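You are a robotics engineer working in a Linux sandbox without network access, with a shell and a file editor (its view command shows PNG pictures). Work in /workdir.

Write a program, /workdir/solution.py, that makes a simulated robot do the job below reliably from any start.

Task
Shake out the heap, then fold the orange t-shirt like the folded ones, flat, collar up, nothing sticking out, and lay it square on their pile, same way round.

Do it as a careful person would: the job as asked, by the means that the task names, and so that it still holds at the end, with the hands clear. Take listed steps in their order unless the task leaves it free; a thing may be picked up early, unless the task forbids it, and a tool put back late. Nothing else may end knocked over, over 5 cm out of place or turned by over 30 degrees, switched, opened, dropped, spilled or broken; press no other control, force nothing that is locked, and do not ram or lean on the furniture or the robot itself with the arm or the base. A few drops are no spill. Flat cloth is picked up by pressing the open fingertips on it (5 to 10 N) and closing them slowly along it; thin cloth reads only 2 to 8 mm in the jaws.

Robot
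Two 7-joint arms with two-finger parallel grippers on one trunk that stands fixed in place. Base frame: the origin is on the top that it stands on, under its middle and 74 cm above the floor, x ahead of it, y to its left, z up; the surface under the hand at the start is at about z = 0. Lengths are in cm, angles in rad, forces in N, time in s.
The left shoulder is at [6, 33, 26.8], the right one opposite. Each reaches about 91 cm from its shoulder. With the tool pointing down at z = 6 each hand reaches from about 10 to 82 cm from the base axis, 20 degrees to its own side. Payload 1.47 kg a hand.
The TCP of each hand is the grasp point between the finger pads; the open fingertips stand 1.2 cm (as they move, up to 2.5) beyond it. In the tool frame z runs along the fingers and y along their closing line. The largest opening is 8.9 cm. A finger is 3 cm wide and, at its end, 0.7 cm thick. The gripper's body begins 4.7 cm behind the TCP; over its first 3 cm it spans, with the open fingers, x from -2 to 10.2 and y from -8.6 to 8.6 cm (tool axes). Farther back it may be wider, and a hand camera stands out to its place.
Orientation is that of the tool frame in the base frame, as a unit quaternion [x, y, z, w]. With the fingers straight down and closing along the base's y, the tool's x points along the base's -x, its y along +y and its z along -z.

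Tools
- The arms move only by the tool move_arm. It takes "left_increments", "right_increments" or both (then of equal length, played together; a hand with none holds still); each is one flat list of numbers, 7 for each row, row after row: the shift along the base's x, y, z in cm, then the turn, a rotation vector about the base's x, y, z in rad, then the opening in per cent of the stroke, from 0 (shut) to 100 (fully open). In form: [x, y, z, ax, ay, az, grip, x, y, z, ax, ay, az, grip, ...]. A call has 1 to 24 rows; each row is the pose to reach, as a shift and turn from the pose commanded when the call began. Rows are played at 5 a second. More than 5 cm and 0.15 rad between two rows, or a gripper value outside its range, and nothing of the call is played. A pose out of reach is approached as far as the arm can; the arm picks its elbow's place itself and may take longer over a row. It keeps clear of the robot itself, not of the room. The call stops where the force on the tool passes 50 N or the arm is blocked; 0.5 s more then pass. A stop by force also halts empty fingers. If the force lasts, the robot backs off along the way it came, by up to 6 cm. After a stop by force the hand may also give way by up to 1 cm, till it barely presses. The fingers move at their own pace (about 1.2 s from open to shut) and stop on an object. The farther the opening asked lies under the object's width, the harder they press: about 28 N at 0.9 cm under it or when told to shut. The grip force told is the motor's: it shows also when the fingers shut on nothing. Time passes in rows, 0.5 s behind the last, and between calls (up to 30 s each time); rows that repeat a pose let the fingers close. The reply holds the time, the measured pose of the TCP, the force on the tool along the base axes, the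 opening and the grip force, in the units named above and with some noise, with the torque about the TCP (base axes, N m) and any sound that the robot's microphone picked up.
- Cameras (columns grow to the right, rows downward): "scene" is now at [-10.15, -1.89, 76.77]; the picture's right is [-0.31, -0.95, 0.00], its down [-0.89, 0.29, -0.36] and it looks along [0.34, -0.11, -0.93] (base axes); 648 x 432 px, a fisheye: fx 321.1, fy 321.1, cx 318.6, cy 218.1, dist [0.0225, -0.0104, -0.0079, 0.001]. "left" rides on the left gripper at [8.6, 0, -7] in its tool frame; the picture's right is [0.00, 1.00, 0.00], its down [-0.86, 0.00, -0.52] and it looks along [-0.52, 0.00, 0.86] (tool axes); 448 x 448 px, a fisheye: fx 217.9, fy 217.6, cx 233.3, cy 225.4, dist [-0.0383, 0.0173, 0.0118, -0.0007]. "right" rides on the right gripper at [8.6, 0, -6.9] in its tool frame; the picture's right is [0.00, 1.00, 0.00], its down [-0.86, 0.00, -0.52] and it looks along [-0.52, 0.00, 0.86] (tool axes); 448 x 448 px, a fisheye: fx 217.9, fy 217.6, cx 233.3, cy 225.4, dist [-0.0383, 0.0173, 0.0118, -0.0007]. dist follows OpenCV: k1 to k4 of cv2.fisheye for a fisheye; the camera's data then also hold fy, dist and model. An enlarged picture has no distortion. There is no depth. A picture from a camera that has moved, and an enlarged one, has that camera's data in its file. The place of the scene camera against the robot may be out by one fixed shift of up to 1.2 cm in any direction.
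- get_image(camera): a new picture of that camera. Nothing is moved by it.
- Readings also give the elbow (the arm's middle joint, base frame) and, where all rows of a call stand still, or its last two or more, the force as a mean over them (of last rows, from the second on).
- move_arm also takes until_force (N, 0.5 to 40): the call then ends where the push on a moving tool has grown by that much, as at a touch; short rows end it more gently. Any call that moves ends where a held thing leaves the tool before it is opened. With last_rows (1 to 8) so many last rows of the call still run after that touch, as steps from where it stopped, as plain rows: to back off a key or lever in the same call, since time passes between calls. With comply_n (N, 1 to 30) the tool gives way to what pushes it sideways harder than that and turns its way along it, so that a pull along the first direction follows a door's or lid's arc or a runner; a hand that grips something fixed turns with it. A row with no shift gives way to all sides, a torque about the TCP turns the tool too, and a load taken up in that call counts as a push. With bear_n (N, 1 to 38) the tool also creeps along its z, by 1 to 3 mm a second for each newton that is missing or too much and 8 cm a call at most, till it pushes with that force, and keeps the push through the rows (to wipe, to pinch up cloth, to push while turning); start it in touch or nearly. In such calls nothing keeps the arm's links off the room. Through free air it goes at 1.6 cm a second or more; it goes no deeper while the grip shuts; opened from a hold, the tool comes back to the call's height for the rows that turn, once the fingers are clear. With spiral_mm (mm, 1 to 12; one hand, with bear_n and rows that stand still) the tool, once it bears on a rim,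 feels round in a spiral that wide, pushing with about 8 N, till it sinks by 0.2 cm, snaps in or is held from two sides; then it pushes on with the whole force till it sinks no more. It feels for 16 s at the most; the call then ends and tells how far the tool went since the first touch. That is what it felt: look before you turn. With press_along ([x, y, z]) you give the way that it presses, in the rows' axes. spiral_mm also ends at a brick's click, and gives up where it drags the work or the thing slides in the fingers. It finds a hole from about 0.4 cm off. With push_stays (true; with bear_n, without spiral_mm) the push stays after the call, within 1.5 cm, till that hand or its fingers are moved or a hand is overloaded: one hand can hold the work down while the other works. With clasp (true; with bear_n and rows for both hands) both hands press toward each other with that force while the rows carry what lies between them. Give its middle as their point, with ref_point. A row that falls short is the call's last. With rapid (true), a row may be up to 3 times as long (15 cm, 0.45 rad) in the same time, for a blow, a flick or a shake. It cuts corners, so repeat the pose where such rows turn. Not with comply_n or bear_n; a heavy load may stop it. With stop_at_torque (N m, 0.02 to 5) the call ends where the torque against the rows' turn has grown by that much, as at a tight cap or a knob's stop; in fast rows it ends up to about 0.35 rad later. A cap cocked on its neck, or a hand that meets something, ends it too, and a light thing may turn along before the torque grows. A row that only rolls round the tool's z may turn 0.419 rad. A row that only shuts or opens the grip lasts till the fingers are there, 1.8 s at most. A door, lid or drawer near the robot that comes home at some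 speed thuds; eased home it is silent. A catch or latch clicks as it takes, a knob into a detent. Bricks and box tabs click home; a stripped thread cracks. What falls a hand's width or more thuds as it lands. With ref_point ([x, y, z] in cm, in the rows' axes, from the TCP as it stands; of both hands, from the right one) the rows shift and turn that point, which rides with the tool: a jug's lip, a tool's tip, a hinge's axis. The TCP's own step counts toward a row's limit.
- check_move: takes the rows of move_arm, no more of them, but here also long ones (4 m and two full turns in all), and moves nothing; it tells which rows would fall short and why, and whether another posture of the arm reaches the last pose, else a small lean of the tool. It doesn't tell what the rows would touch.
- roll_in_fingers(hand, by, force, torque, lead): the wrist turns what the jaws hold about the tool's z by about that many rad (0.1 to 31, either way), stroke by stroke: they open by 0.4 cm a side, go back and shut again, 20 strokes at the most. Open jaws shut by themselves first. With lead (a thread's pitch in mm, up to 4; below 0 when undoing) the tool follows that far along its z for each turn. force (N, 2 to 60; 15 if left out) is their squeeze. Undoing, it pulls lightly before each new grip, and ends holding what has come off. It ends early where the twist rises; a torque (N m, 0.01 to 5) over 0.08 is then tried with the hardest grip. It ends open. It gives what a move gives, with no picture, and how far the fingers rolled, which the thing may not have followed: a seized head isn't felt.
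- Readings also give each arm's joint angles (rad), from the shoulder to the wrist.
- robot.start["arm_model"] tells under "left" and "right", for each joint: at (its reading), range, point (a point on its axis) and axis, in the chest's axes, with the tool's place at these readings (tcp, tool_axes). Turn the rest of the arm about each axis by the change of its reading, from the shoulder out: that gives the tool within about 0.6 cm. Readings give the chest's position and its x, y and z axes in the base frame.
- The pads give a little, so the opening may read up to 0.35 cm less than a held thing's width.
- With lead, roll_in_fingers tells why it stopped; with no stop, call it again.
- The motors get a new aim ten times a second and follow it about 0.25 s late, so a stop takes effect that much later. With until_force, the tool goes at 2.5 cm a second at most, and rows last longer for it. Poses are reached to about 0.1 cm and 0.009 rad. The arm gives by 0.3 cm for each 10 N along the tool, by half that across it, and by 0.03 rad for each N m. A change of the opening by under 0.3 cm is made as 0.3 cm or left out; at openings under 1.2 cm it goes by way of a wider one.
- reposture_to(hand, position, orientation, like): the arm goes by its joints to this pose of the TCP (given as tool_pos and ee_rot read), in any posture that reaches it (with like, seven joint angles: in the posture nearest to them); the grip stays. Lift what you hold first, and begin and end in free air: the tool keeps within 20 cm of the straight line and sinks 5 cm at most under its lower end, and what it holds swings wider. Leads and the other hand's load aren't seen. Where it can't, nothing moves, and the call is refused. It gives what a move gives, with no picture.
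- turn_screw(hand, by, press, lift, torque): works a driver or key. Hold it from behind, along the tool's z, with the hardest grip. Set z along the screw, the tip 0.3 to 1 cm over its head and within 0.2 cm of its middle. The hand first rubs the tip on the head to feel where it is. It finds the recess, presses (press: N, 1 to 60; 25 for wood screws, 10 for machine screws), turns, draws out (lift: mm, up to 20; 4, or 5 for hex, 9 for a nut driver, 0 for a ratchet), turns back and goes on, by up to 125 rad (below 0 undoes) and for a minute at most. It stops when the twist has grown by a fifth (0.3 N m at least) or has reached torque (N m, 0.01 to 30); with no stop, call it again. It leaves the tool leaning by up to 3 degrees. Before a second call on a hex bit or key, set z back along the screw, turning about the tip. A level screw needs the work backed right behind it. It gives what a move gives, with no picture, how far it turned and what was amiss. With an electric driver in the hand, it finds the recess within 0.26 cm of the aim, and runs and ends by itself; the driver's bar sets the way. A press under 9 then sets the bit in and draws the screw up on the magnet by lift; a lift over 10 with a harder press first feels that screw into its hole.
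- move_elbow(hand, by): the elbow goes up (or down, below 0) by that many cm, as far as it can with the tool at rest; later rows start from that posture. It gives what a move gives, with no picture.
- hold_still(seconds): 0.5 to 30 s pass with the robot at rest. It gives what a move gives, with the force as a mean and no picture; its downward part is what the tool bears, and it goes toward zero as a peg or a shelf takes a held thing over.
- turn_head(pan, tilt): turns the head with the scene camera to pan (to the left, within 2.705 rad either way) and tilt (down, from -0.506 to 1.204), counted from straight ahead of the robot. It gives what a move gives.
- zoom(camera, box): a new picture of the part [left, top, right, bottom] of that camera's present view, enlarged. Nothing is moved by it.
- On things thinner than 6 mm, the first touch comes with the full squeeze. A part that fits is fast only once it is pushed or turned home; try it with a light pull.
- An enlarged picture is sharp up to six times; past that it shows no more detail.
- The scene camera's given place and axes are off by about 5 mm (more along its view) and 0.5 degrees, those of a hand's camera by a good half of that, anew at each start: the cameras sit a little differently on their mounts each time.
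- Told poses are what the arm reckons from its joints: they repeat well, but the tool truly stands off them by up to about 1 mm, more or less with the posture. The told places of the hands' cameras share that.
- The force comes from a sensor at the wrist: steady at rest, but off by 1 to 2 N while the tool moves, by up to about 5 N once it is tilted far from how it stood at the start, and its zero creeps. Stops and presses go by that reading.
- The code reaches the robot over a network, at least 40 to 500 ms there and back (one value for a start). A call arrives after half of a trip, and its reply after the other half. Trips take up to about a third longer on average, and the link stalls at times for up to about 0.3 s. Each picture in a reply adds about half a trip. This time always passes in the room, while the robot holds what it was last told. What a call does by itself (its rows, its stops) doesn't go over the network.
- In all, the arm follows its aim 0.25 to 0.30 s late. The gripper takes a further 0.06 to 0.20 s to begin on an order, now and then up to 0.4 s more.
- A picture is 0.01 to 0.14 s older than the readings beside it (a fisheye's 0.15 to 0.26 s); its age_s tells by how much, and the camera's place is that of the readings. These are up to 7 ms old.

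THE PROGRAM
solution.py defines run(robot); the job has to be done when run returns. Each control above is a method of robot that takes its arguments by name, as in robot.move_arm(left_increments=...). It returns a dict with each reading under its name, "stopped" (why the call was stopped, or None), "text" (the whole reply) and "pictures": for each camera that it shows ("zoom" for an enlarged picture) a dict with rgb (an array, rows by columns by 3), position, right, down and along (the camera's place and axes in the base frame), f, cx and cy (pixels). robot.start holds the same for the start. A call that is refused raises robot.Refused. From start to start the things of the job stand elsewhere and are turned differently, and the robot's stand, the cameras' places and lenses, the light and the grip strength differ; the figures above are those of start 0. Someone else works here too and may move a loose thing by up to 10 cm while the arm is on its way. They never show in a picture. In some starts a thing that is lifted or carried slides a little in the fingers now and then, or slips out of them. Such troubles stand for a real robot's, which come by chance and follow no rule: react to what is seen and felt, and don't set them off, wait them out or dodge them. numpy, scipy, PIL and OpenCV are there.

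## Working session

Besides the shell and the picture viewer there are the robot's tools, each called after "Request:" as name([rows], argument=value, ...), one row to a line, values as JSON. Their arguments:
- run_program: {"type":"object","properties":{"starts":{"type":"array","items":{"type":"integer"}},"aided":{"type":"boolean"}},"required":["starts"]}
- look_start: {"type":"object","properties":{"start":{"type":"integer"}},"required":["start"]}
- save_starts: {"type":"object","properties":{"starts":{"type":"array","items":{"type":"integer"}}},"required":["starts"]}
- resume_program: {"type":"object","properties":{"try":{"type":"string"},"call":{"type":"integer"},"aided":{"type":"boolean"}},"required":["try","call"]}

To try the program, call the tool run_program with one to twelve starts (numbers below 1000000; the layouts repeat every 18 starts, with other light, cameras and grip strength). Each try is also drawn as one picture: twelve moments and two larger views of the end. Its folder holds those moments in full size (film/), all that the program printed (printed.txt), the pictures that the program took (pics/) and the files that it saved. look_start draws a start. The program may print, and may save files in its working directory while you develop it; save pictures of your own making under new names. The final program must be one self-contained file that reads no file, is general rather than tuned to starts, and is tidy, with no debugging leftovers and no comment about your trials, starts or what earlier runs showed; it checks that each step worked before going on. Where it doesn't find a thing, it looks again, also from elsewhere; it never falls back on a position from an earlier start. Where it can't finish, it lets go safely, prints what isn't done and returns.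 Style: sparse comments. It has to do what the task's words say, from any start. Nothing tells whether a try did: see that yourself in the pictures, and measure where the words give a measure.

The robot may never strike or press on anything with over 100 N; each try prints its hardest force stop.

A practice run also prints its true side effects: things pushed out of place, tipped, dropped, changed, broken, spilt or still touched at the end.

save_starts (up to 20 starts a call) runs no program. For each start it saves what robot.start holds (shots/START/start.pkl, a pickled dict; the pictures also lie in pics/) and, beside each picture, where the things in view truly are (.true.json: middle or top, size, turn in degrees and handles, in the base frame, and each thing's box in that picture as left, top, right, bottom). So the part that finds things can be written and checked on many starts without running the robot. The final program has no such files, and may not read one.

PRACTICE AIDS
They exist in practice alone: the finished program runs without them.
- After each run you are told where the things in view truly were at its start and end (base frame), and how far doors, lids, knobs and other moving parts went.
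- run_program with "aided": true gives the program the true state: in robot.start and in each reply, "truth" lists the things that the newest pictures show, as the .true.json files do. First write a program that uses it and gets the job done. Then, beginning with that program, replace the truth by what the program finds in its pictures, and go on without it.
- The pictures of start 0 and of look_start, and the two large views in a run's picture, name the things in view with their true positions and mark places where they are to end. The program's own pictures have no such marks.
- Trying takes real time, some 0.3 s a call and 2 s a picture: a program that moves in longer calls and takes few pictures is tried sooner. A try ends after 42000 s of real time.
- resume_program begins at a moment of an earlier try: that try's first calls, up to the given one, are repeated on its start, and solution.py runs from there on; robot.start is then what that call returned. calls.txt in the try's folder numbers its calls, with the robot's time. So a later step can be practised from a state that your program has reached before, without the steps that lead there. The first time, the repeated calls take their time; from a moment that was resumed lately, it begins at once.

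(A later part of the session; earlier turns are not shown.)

View /workdir/pics/m.png

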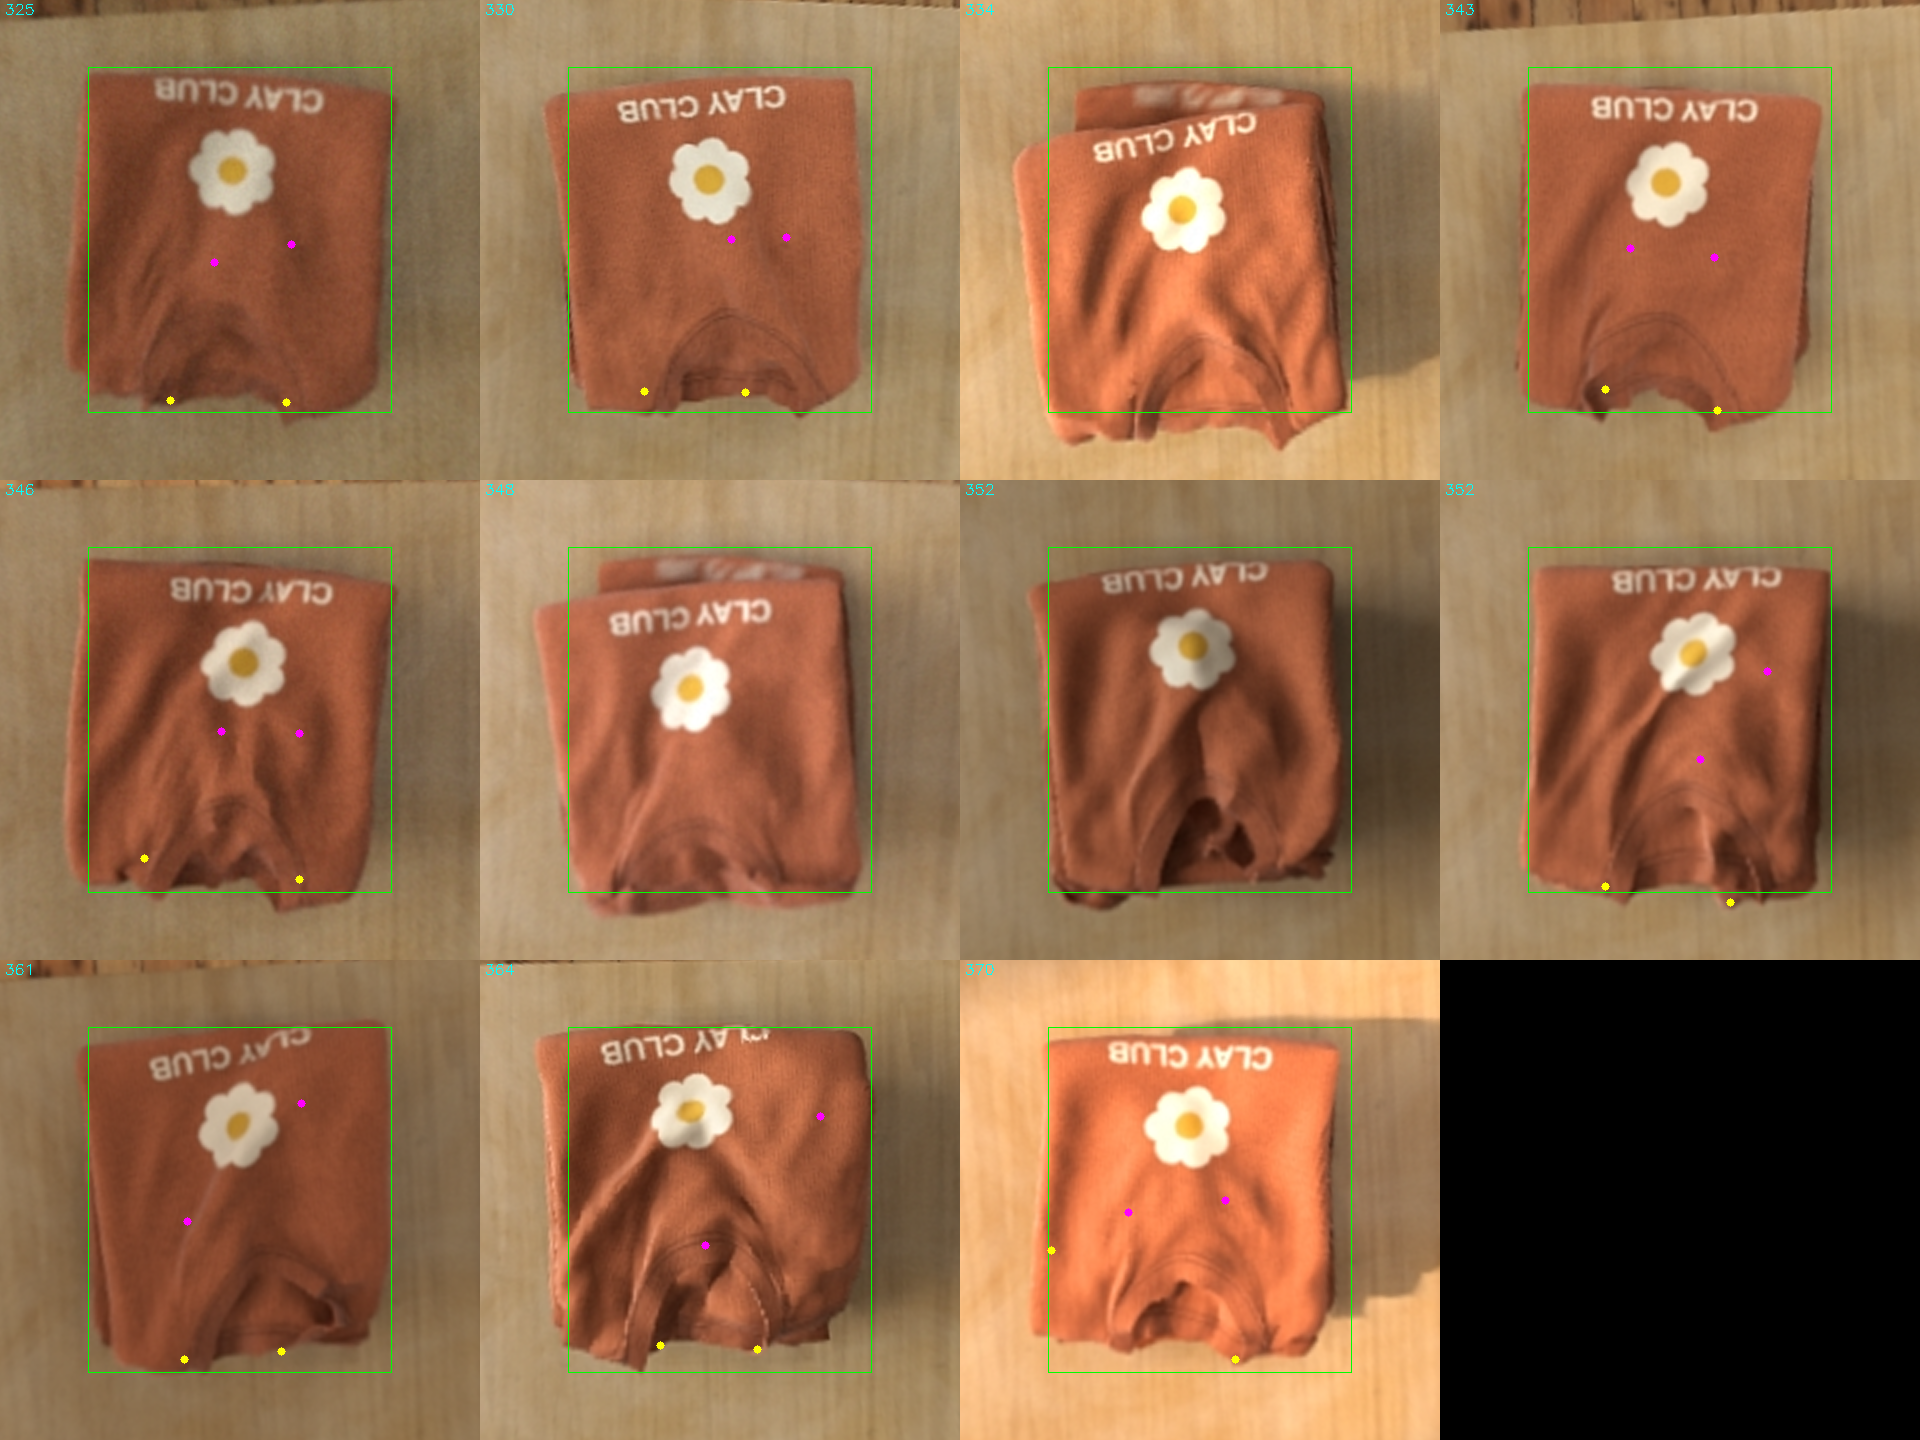

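```bash
cd /workdir && wc -l dev/base.py dev/shape.py dev/work.py dev/log.py dev/exp3.py && cat dev/build.sh && cat dev/base.py
```

```text
  261 dev/base.py
  178 dev/shape.py
  566 dev/work.py
   79 dev/log.py
   40 dev/exp3.py
 1124 total
#!/bin/sh
cd /workdir; cat dev/base.py dev/log.py dev/shape.py dev/work.py dev/exp3.py > solution.py
import time
from itertools import combinations
import numpy as np
import cv2
from scipy import ndimage
from scipy.spatial import cKDTree
from scipy.spatial.transform import Rotation as Rot

HANDS = ("left", "right")
SIDE = {"left": 1, "right": -1}
OTHER = {"left": "right", "right": "left"}
PI = np.pi
UP = np.array([0, 0, 1.0])
TIP = 2.5 * UP
PLUMB = np.zeros(3)
STROKE = 0.0888
PPC, X_TOP, Y_LEFT, ROWS, COLS = 5, 78.0, 74.0, 400, 750
GRID = np.stack(np.meshgrid(X_TOP - np.arange(ROWS) / PPC, Y_LEFT - np.arange(COLS) / PPC, indexing="ij"), -1)


def vec(p, z):
    return np.array([p[0], p[1], z], float)


def unit(v):
    return np.asarray(v, float) / (np.linalg.norm(v) + 1e-9)


def perp(v):
    return np.array([-v[1], v[0]])


def angle(v):
    return np.arctan2(v[1], v[0])


def heading(a):
    return np.array([np.cos(a), np.sin(a)])


def wrap(a):
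    return (a + PI) % (2 * PI) - PI


def to_px(p):
    p = np.asarray(p, float)
    return np.stack([(Y_LEFT - p[..., 1]) * PPC, (X_TOP - p[..., 0]) * PPC], -1)


def to_xy(q):
    q = np.asarray(q, float)
    return np.stack([X_TOP - q[..., 1] / PPC, Y_LEFT - q[..., 0] / PPC], -1)


def disc(cm):
    n = 2 * int(round(cm * PPC)) + 1
    return cv2.getStructuringElement(cv2.MORPH_ELLIPSE, (n, n))


def morph(mask, op, cm):
    return cv2.morphologyEx(mask.astype(np.uint8), op, disc(cm)) > 0


def project(pic, pts):
    d = np.asarray(pts, float) - np.asarray(pic["position"])
    x, y, z = d @ np.asarray(pic["right"]), d @ np.asarray(pic["down"]), d @ np.asarray(pic["along"])
    if pic.get("model") == "fisheye":
        r = np.hypot(x, y) + 1e-9
        t = np.arctan2(r, z)
        k, t2 = pic["dist"], t * t
        s = np.where(t < 1.3, t * (1 + t2 * (k[0] + t2 * (k[1] + t2 * (k[2] + t2 * k[3])))) / r, 1e3)
    else:
        s = 1 / np.maximum(z, 1e-3)
    return np.stack([pic["cx"] + pic["f"] * x * s, pic["cy"] + pic.get("fy", pic["f"]) * y * s], -1)


def top_view(pic, z):
    uv = project(pic, np.dstack([GRID, np.full((ROWS, COLS), z)])).astype(np.float32)
    return cv2.remap(pic["rgb"], uv[..., 0], uv[..., 1], cv2.INTER_LINEAR)


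def chroma(rgb, blur=0.8):
    v = np.log(cv2.GaussianBlur(rgb.astype(np.float32), (0, 0), blur) + 3)
    return v[..., 0] - v[..., 1], v[..., 1] - v[..., 2]


def wood_level(rgb, where):
    red, yellow = chroma(rgb)
    ok = where & (rgb[..., 1] > 35) & (red < 0.38) & (yellow > 0.15)
    return float(np.median(red[ok])), float(np.median(yellow[ok]))


def find_table(rgb):
    core = (GRID[..., 0] > 22) & (GRID[..., 0] < 52) & (np.abs(GRID[..., 1]) < 48)
    r0, y0 = wood_level(rgb, core)
    red, yellow = chroma(rgb, 1.2)
    wood = morph((np.abs(red - r0) < 0.085) & (np.abs(yellow - y0) < 0.11) & (rgb[..., 1] > 35), cv2.MORPH_OPEN, 0.8)
    labels, n = ndimage.label(wood)
    keep = np.flatnonzero(np.bincount(labels[core], minlength=n + 1)[1:] > 20 * PPC**2) + 1
    wood = np.isin(labels, keep)
    sides = []
    for axis, sign, span in ((0, 1, (-50, 50)), (1, 1, (25, 52)), (1, -1, (25, 52))):
        reach = np.where(wood, sign * GRID[..., axis], -1e3).max(axis)
        along = GRID[0, :, 1] if axis == 0 else GRID[:, 0, 0]
        ok = (along > span[0]) & (along < span[1]) & (reach > 0)
        t, d = along[ok], reach[ok]
        tries = [(np.sum(np.abs(d - k * t - c) < 0.4), k, c) for k in np.linspace(-0.03, 0.03, 7) for c in (d - k * t)[::6] if c > d.max() - 14]
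        _, k, c = max(tries)
        near = np.abs(d - k * t - c) < 0.5
        sides.append(np.polyfit(t[near], d[near], 1))
    x, y = GRID[..., 0], GRID[..., 1]
    inset = np.minimum.reduce([np.polyval(sides[0], y) - x, np.polyval(sides[1], x) - y, np.polyval(sides[2], x) + y])
    return inset, float(sides[0][1]), float(np.polyval(sides[1], 40)), -float(np.polyval(sides[2], 40))


def blobs(mask, least=25):
    labels, n = ndimage.label(mask)
    sizes = np.bincount(labels.ravel())[1:]
    return [labels == i + 1 for i in np.argsort(-sizes) if sizes[i] > least * PPC**2]


def area(mask):
    return mask.sum() / PPC**2


def outline(mask):
    cs, _ = cv2.findContours(mask.astype(np.uint8), cv2.RETR_EXTERNAL, cv2.CHAIN_APPROX_NONE)
    return to_xy(max(cs, key=len)[:, 0])


def down(yaw, lean=PLUMB):
    return Rot.from_rotvec(lean) * Rot.from_rotvec([0, 0, yaw]) * Rot.from_quat([0, 1, 0, 0])


def split(rot, guess):
    """The yaw (nearest to a guess) and the lean that `down` turns into this orientation."""
    z = -rot.apply(UP)
    lean = unit(np.cross(UP, z)) * np.arccos(np.clip(z[2], -1, 1))
    y = (Rot.from_rotvec(-lean) * rot).apply([0, 1, 0])
    return guess + wrap(np.arctan2(-y[0], y[1]) - guess), lean


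def touch_height(grip, lean):
    """Height of the tip point when the fingers, this far open and leaning, meet the table."""
    return 1.5 * np.sin(np.linalg.norm(lean)) - 1.3 * (grip / 100) ** 3


class Chain:
    def __init__(self, model, chest):
        self.at, self.range = np.array(model["at"]), np.array(model["range"])
        self.point, self.axis = np.array(model["point"]) + chest, np.array(model["axis"])
        self.tcp, self.axes = np.array(model["tcp"]) + chest, np.array(model["tool_axes"]).T

    def forward(self, q):
        R, t, points, axes = np.eye(3), np.zeros(3), [], []
        for p, a, d in zip(self.point, self.axis, q - self.at):
            points.append(R @ p + t)
            axes.append(R @ a)
            Q = cv2.Rodrigues(a * d)[0]
            R, t = R @ Q, R @ (p - Q @ p) + t
        return R @ self.tcp + t, R @ self.axes, np.array(points), np.array(axes)

    def solve(self, pos, rot, q):
        """Joint angles for a pose, with the third joint kept as in q; also the error left."""
        q, goal = np.array(q, float), rot.as_matrix()
        for _ in range(40):
            p, R, points, axes = self.forward(q)
            err = np.r_[pos - p, 25 * cv2.Rodrigues(goal @ R.T)[0].ravel()]
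            if np.linalg.norm(err) < 0.05:
                break
            J = np.hstack([np.cross(axes, p - points), 25 * axes]).T
            J[:, 2] = 0
            dq = J.T @ np.linalg.solve(J @ J.T + 2 * np.eye(6), err)
            q = np.clip(q + dq * min(1, 0.5 / np.abs(dq).max()), self.range[:, 0] + 0.04, self.range[:, 1] - 0.04)
        return q, np.linalg.norm(err)


class Arms:
    def __init__(self, robot):
        self.robot, self.r = robot, robot.start
        self.grip = {h: 0.0 if self.r[h + "_grasp_force"] > 5 else min(self.r[h + "_opening"] / STROKE, 100) for h in HANDS}
        self.yaw = {h: PI * SIDE[h] for h in HANDS}
        self.chain = {h: Chain(MODEL(robot)[h], np.array(self.r["chest position"])) for h in HANDS}

    def pos(self, h):
        return self.r[h + "_tool_pos"] + self.rot(h).apply(TIP)

    def rot(self, h):
        return Rot.from_quat(self.r[h + "_ee_rot"])

    def azimuth(self, h, p):
        return angle(np.asarray(p)[:2] - self.chain[h].point[0, :2])

    def attitude(self, h):
        return split(self.rot(h), self.yaw[h])

    def yaw_for(self, h, p, closing, like=PI):
        """The wrist turn that closes along a direction, nearest to `like` within the wrist's range."""
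        mid = self.azimuth(h, p) + SIDE[h] * like
        return mid + wrap(2 * (angle(closing) - PI / 2 - mid)) / 2

    def slack(self, h, p, lean):
        """How far the wrist is inside the arm's inner and outer reach."""
        axis = Rot.from_rotvec(lean).apply(UP)
        d = p + 27.2 * axis - self.chain[h].point[0]
        along = d @ axis
        reach = np.hypot(along, np.linalg.norm(d - along * axis) - 7.6)
        return min(reach - 14.5, 62.5 - reach)

    def lean_for(self, h, points, axis, like=PLUMB):
        """The lean, changed as little as may be about an axis, with which the hand reaches all the points."""
        tries = [like + vec(unit(axis) * t, 0) for t in sorted(np.arange(-0.9, 0.91, 0.05), key=abs)]
        return max(tries, key=lambda lean: min(0, *(self.slack(h, p, lean) for p in points)))

    def reposture(self, h, pos, yaw):
        az, tcp = self.azimuth(h, pos), pos - down(yaw).apply(TIP)
        like = self.chain[h].solve(tcp, down(yaw), [-SIDE[h] * az, 0, 0, 2, 0, 1, SIDE[h] * (yaw - az) - PI])[0]
        self.r = self.robot.reposture_to(hand=h, position=tcp.tolist(), orientation=down(yaw).as_quat().tolist(), like=like.tolist())
        self.yaw[h] = yaw

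    def holds(self, h):
        return self.grip[h] == 0 and self.r[h + "_opening"] > 0.1

    def play(self, rows, **kw):
        """rows: for each hand a list of (position, yaw, grip, lean). Tells whether all of them were played."""
        n = len(next(iter(rows.values())))
        size = int(np.ceil(n / np.ceil(n / 24)))
        for i in range(0, n, size):
            part, args = {h: seq[i:i + size] for h, seq in rows.items()}, {}
            for h, seq in part.items():
                p0, r0 = np.array(self.r[h + "_tool_pos"]), self.rot(h).inv()
                poses = [(p, down(yaw, lean), g) for p, yaw, g, lean in seq]
                args[h + "_increments"] = [round(float(v), 4) for p, r, g in poses for v in (*(p - r.apply(TIP) - p0), *(r * r0).as_rotvec(), g)]
            self.r = self.robot.move_arm(**args, **kw)
            for h, seq in part.items():
                _, self.yaw[h], self.grip[h], _ = min(seq[::-1], key=lambda row: round(np.linalg.norm(row[0] - self.pos(h)) + 10 * (down(row[1], row[3]) * self.rot(h).inv()).magnitude()))
            if self.r["stopped"] or any(np.linalg.norm((seq[-1][0] - self.pos(h))[:2 if "bear_n" in kw else 3]) > 2 for h, seq in part.items()):
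                return False
        return True

    def go(self, ways, step=4.4, turn=0.13, hold=0, **kw):
        """ways: for each hand a list of (position, yaw, grip, lean); None or a missing entry keeps the value."""
        rows, cur = {h: [] for h in ways}, {}
        for h in ways:
            yaw, lean = self.attitude(h)
            cur[h] = [self.pos(h), yaw, self.grip[h], lean]
        for k in range(len(next(iter(ways.values())))):
            nxt, n = {}, 1
            for h in ways:
                nxt[h] = [c if v is None else np.asarray(v, float) for c, v in zip(cur[h], list(ways[h][k]) + [None] * 3)]
                swing = np.hypot(nxt[h][1] - cur[h][1], np.linalg.norm(nxt[h][3] - cur[h][3])) + 0.3 * abs(nxt[h][1] - cur[h][1]) * np.linalg.norm(nxt[h][3] + cur[h][3])
                n = max(n, int(np.ceil(np.linalg.norm(nxt[h][0] - cur[h][0]) / step)), int(np.ceil(swing / turn)))
            for h in ways:
                for i in range(1, n + 1):
                    p, yaw, g, lean = (a + (b - a) * i / n for a, b in zip(cur[h], nxt[h]))
                    rows[h].append((p, float(yaw), float(g), lean))
            cur = nxt
        return self.play({h: seq + seq[-1:] * hold for h, seq in rows.items()}, **kw)

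    def fast(self, ways, step=13, **kw):
        return self.go(ways, step=step, turn=0.4, rapid=True, **kw)
```

```bash
cd /workdir && cat dev/shape.py
```

```text
HALF = np.array([(0, 0), (18.25, 0), (18.25, 29.7), (22.1, 28.1), (28.1, 38.1), (15.5, 46.0), (6.3, 50.3), (3.5, 49.1), (0, 48.8)])
SIDE_SEAM, LENGTH, CUFF = HALF[1, 0], HALF[:, 1].max(), HALF[3:5].mean(0)
COLLAR_TO_DAISY = 18.2
SHAKE = (6, -5, -5, 6) * 2 + (0,)
SPREAD = (0, 0, 18), (0.8, 0.2, 36), (1.6, 0.4, 55), (2.6, 0.6, 75), (3.8, 0.8, 98), (3.8, 3.5, 98)


def wipe(length):
    return (0, 0, 50), (length, 0, 50), (length, 3, 50)


def trace(poly, step=1.0):
    """Evenly spaced points round a closed polygon."""
    poly = np.vstack([poly, poly[:1]])
    s = np.r_[0, np.cumsum(np.linalg.norm(np.diff(poly, axis=0), axis=1))]
    return np.stack([np.interp(np.arange(0, s[-1], step), s, c) for c in poly.T], -1)


SHIRT = trace(np.vstack([HALF, HALF[-2:0:-1] * [-1, 1]]))


def sample(image, p):
    c, r = np.moveaxis(np.round(to_px(p)).astype(int), -1, 0)
    return image[np.clip(r, 0, ROWS - 1), np.clip(c, 0, COLS - 1)]


def paint(poly):
    return cv2.fillPoly(np.zeros((ROWS, COLS), np.uint8), [np.round(to_px(poly)).astype(np.int32)], 1) > 0


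def centre(mask):
    return GRID[mask].mean(0)


class Frame:
    """Axes on the table: b along the direction `turn`, a across it."""

    def __init__(self, origin, turn):
        self.lay(origin, turn)

    def lay(self, origin, turn):
        self.o, self.turn = np.asarray(origin, float), turn
        self.v = heading(turn)
        self.u = -perp(self.v)

    def at(self, a, b):
        return self.o + np.multiply.outer(a, self.u) + np.multiply.outer(b, self.v)

    def of(self, p):
        return np.stack([(p - self.o) @ self.u, (p - self.o) @ self.v], -1)


class Pose(Frame):
    """A model outline laid on a seen one, free to narrow and to shear a little."""

    def __init__(self, start, model, edge, blind):
        self.lay(start.o, start.turn)
        tree, self.warp, (a, b) = cKDTree(edge), np.array([1.0, 0.0]), model.T
        weight = np.where(b > 46, 3, np.where(np.abs(a) > SIDE_SEAM + 0.5, 0.3, 1))
        for soft, stiff in np.repeat([(4, 1e6), (2, 1e6), (2, 300), (1, 300), (0.7, 300)], 7, axis=0):
            self.points = p = self.at(a * self.warp[0], b + a * self.warp[1])
            d, i = tree.query(p)
            seen = weight * ~sample(blind, p) + 1e-9
            w = seen / (1 + (d / soft) ** 2) ** 2
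            cp, cq = np.average(p, 0, w), np.average(edge[i], 0, w)
            m, n = p - cp, edge[i] - cq
            t = np.arctan2(w @ (m[:, 0] * n[:, 1] - m[:, 1] * n[:, 0]), w @ (m * n).sum(1))
            self.lay(cq + (self.o - cp) * np.cos(t) + perp(self.o - cp) * np.sin(t), self.turn + t)
            self.warp = (w * a @ (self.of(edge[i]) - model * [0, 1]) + [stiff, 0]) / (w @ a**2 + stiff)
        self.hem, self.miss = b.min(), np.average(np.minimum(d, 3), weights=seen)
        self.off = ((d > 1.5) & (seen > 0.5))[(np.abs(a) < SIDE_SEAM - 3) | (b < 25)].mean()


class View:
    """A picture laid out on the plane at height z, and what in it is cloth or robot."""

    def __init__(self, pic, z, inset, margin=0.5):
        rgb, eye = top_view(pic, z), np.asarray(pic["position"])
        ground = eye[:2] + (GRID - eye[:2]) * eye[2] / (eye[2] - z)
        self.seen = morph(rgb.max(2) > 8, cv2.MORPH_ERODE, 0.4) & (sample(inset, ground) > margin)
        r0, y0 = wood_level(rgb, self.seen)
        self.shade = np.log(rgb[..., 0].astype(np.float32) + 5)
        self.red, yellow = chroma(rgb)
        orange = morph(self.seen & (rgb[..., 0] > 14) & (self.red > r0 + 0.21), cv2.MORPH_OPEN, 0.3)
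        bright = self.seen & (rgb[..., 1] > 0.7 * np.median(rgb[self.seen & ~orange, 1]))
        white = self.seen & (rgb[..., 1] > 70) & (self.red + yellow < r0 + y0 - 0.2)
        self.robot = morph(morph(white & ~ndimage.binary_fill_holes(orange), cv2.MORPH_OPEN, 2), cv2.MORPH_DILATE, 1)
        ink = bright & (white | (self.red - yellow > r0 - y0 + 0.15)) & morph(orange, cv2.MORPH_DILATE, 2.5) & ~self.robot
        self.cloth = ndimage.binary_fill_holes(orange | morph(orange | ink, cv2.MORPH_OPEN, 0.6))

    def daisy(self, mask):
        """Middle of the print on a piece of cloth, if it shows."""
        within = morph(ndimage.binary_fill_holes(morph(mask, cv2.MORPH_CLOSE, 1)), cv2.MORPH_ERODE, 0.6)
        pale = (self.red < np.median(self.red[mask]) - 0.27) & within
        found = blobs(morph(ndimage.binary_fill_holes(pale), cv2.MORPH_OPEN, 1), 6)
        return centre(found[0]) if found else None

    def creases(self, mask):
        """How creased the cloth is round each point."""
        plain = morph(mask & (self.red > np.median(self.red[mask]) - 0.15), cv2.MORPH_ERODE, 0.8)
        detail = np.abs(cv2.GaussianBlur(self.shade, (0, 0), 1) - cv2.GaussianBlur(self.shade, (0, 0), 3))
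        return cv2.GaussianBlur(detail * plain, (0, 0), 2.5 * PPC) * plain

    def piece(self, p):
        """The piece of cloth nearest to a point, and its print."""
        found = blobs(self.cloth, 100)
        if not found:
            return None, None
        mask = min(found, key=lambda m: np.linalg.norm(centre(m) - p))
        return mask, self.daisy(mask)


class Packet(Frame):
    """A folded shirt: the origin is its middle and b runs from the collar to the fold."""

    def __init__(self, mask, spot):
        hull = paint(cv2.convexHull(outline(mask).astype(np.float32))[:, 0])
        mask = mask | hull & (np.linalg.norm(GRID - spot, axis=-1) < 10)  # the lettering can pass for table
        edge = trace(outline(mask), 0.3)
        turn = -np.radians(cv2.minAreaRect(to_px(edge).astype(np.float32))[2])
        o = centre(mask)
        turn += np.round(wrap(angle(spot - o) - turn) / (PI / 2)) * PI / 2
        for _ in range(3):
            self.lay(o, turn)
            ab, at, slope = self.of(edge), np.zeros((2, 2)), []
            for axis in (0, 1):
                for k, sign in enumerate((-1, 1)):
                    t, d = ab[(sign * ab[:, axis] > 0) & (np.abs(ab[:, 1 - axis]) < 0.75 * np.abs(ab[:, 1 - axis]).max())].T[[1 - axis, axis]]
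                    at[axis, k] = np.median(d)
                    slope.append(np.polyfit(t, d, 1)[0] * (2 * axis - 1))
            o, turn = self.at(*at.mean(1)), turn + np.median(slope)
        self.lay(o, turn)
        self.size = at[:, 1] - at[:, 0]
        beyond = (np.abs(self.of(edge)) - self.size / 2).max(1)
        self.bulge, self.dent, self.spot = beyond.max(), -np.percentile(beyond, 8), self.of(spot)


class Rim:
    """The outline of a crumpled shirt: its convex corners, and where a stitched hem runs along it."""
    STEP = 0.25

    def __init__(self, mask, pic):
        self.edge = edge = ndimage.gaussian_filter1d(trace(outline(mask), self.STEP), 1.5, axis=0, mode="wrap")
        chord = lambda n: (edge - np.roll(edge, n, 0)) / (np.linalg.norm(edge - np.roll(edge, n, 0), axis=1, keepdims=True) + 1e-6)
        inward = (chord(4) - chord(-4))[:, ::-1] * [-0.5, 0.5]
        inward *= 1 if sample(mask, edge + inward).mean() > 0.5 else -1
        across = edge[:, None] + inward[:, None] * np.arange(0.6, 2.35, 0.1)[:, None]
        uv = project(pic, np.dstack([across, np.full(across.shape[:2], 0.4)])).astype(np.float32)
        shade = cv2.remap(np.log(pic["rgb"][..., 0].astype(np.float32) + 5), uv[..., 0], uv[..., 1], cv2.INTER_LINEAR)
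        shade = ndimage.gaussian_filter1d(shade, 2, axis=0, mode="wrap")
        line = (np.minimum(shade[:, :-8], shade[:, 8:]) - shade[:, 4:-4]).max(1)
        self.stitched = ndimage.median_filter(line, 15, mode="wrap") > 0.04
        self.out = chord(16) + chord(-16)
        self.sharp = sharp = np.linalg.norm(self.out, axis=1) * ((self.out * inward).sum(1) < 0)
        self.corners = np.flatnonzero((sharp == ndimage.maximum_filter1d(sharp, 33, mode="wrap")) & (sharp >= min(0.65, 0.8 * sharp.max())))

    def run(self, i, n):
        """The longest stitched stretch within n steps from point i."""
        labels, _ = ndimage.label(self.stitched[(i + np.sign(n) * np.arange(abs(n))) % len(self.edge)])
        return np.bincount(labels)[1:].max(initial=0) * self.STEP

    def on_hem(self, i):
        """Whether a stitched edge longer than a cuff ends at this corner."""
        return max(self.run(i, 70), self.run(i, -70)) > 14

    def hem(self, i, j):
        """How much of the straight edge between two corners is bottom hem."""
        half = len(self.edge) // 2
        n, d = (j - i + half) % len(self.edge) - half, np.linalg.norm(self.edge[i] - self.edge[j])
        run = self.run(i, n)
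        return run / d if 24 < d < 39.5 and abs(n) * self.STEP < 1.25 * d and run > 14 else 0

    def off_hem(self, points):
        """Distances from the stitched edges that are longer than a cuff."""
        hems = self.edge[ndimage.grey_opening(self.stitched, int(14 / self.STEP), mode="wrap")]
        return np.linalg.norm(points[:, None] - hems, axis=-1).min(1, initial=99)
```

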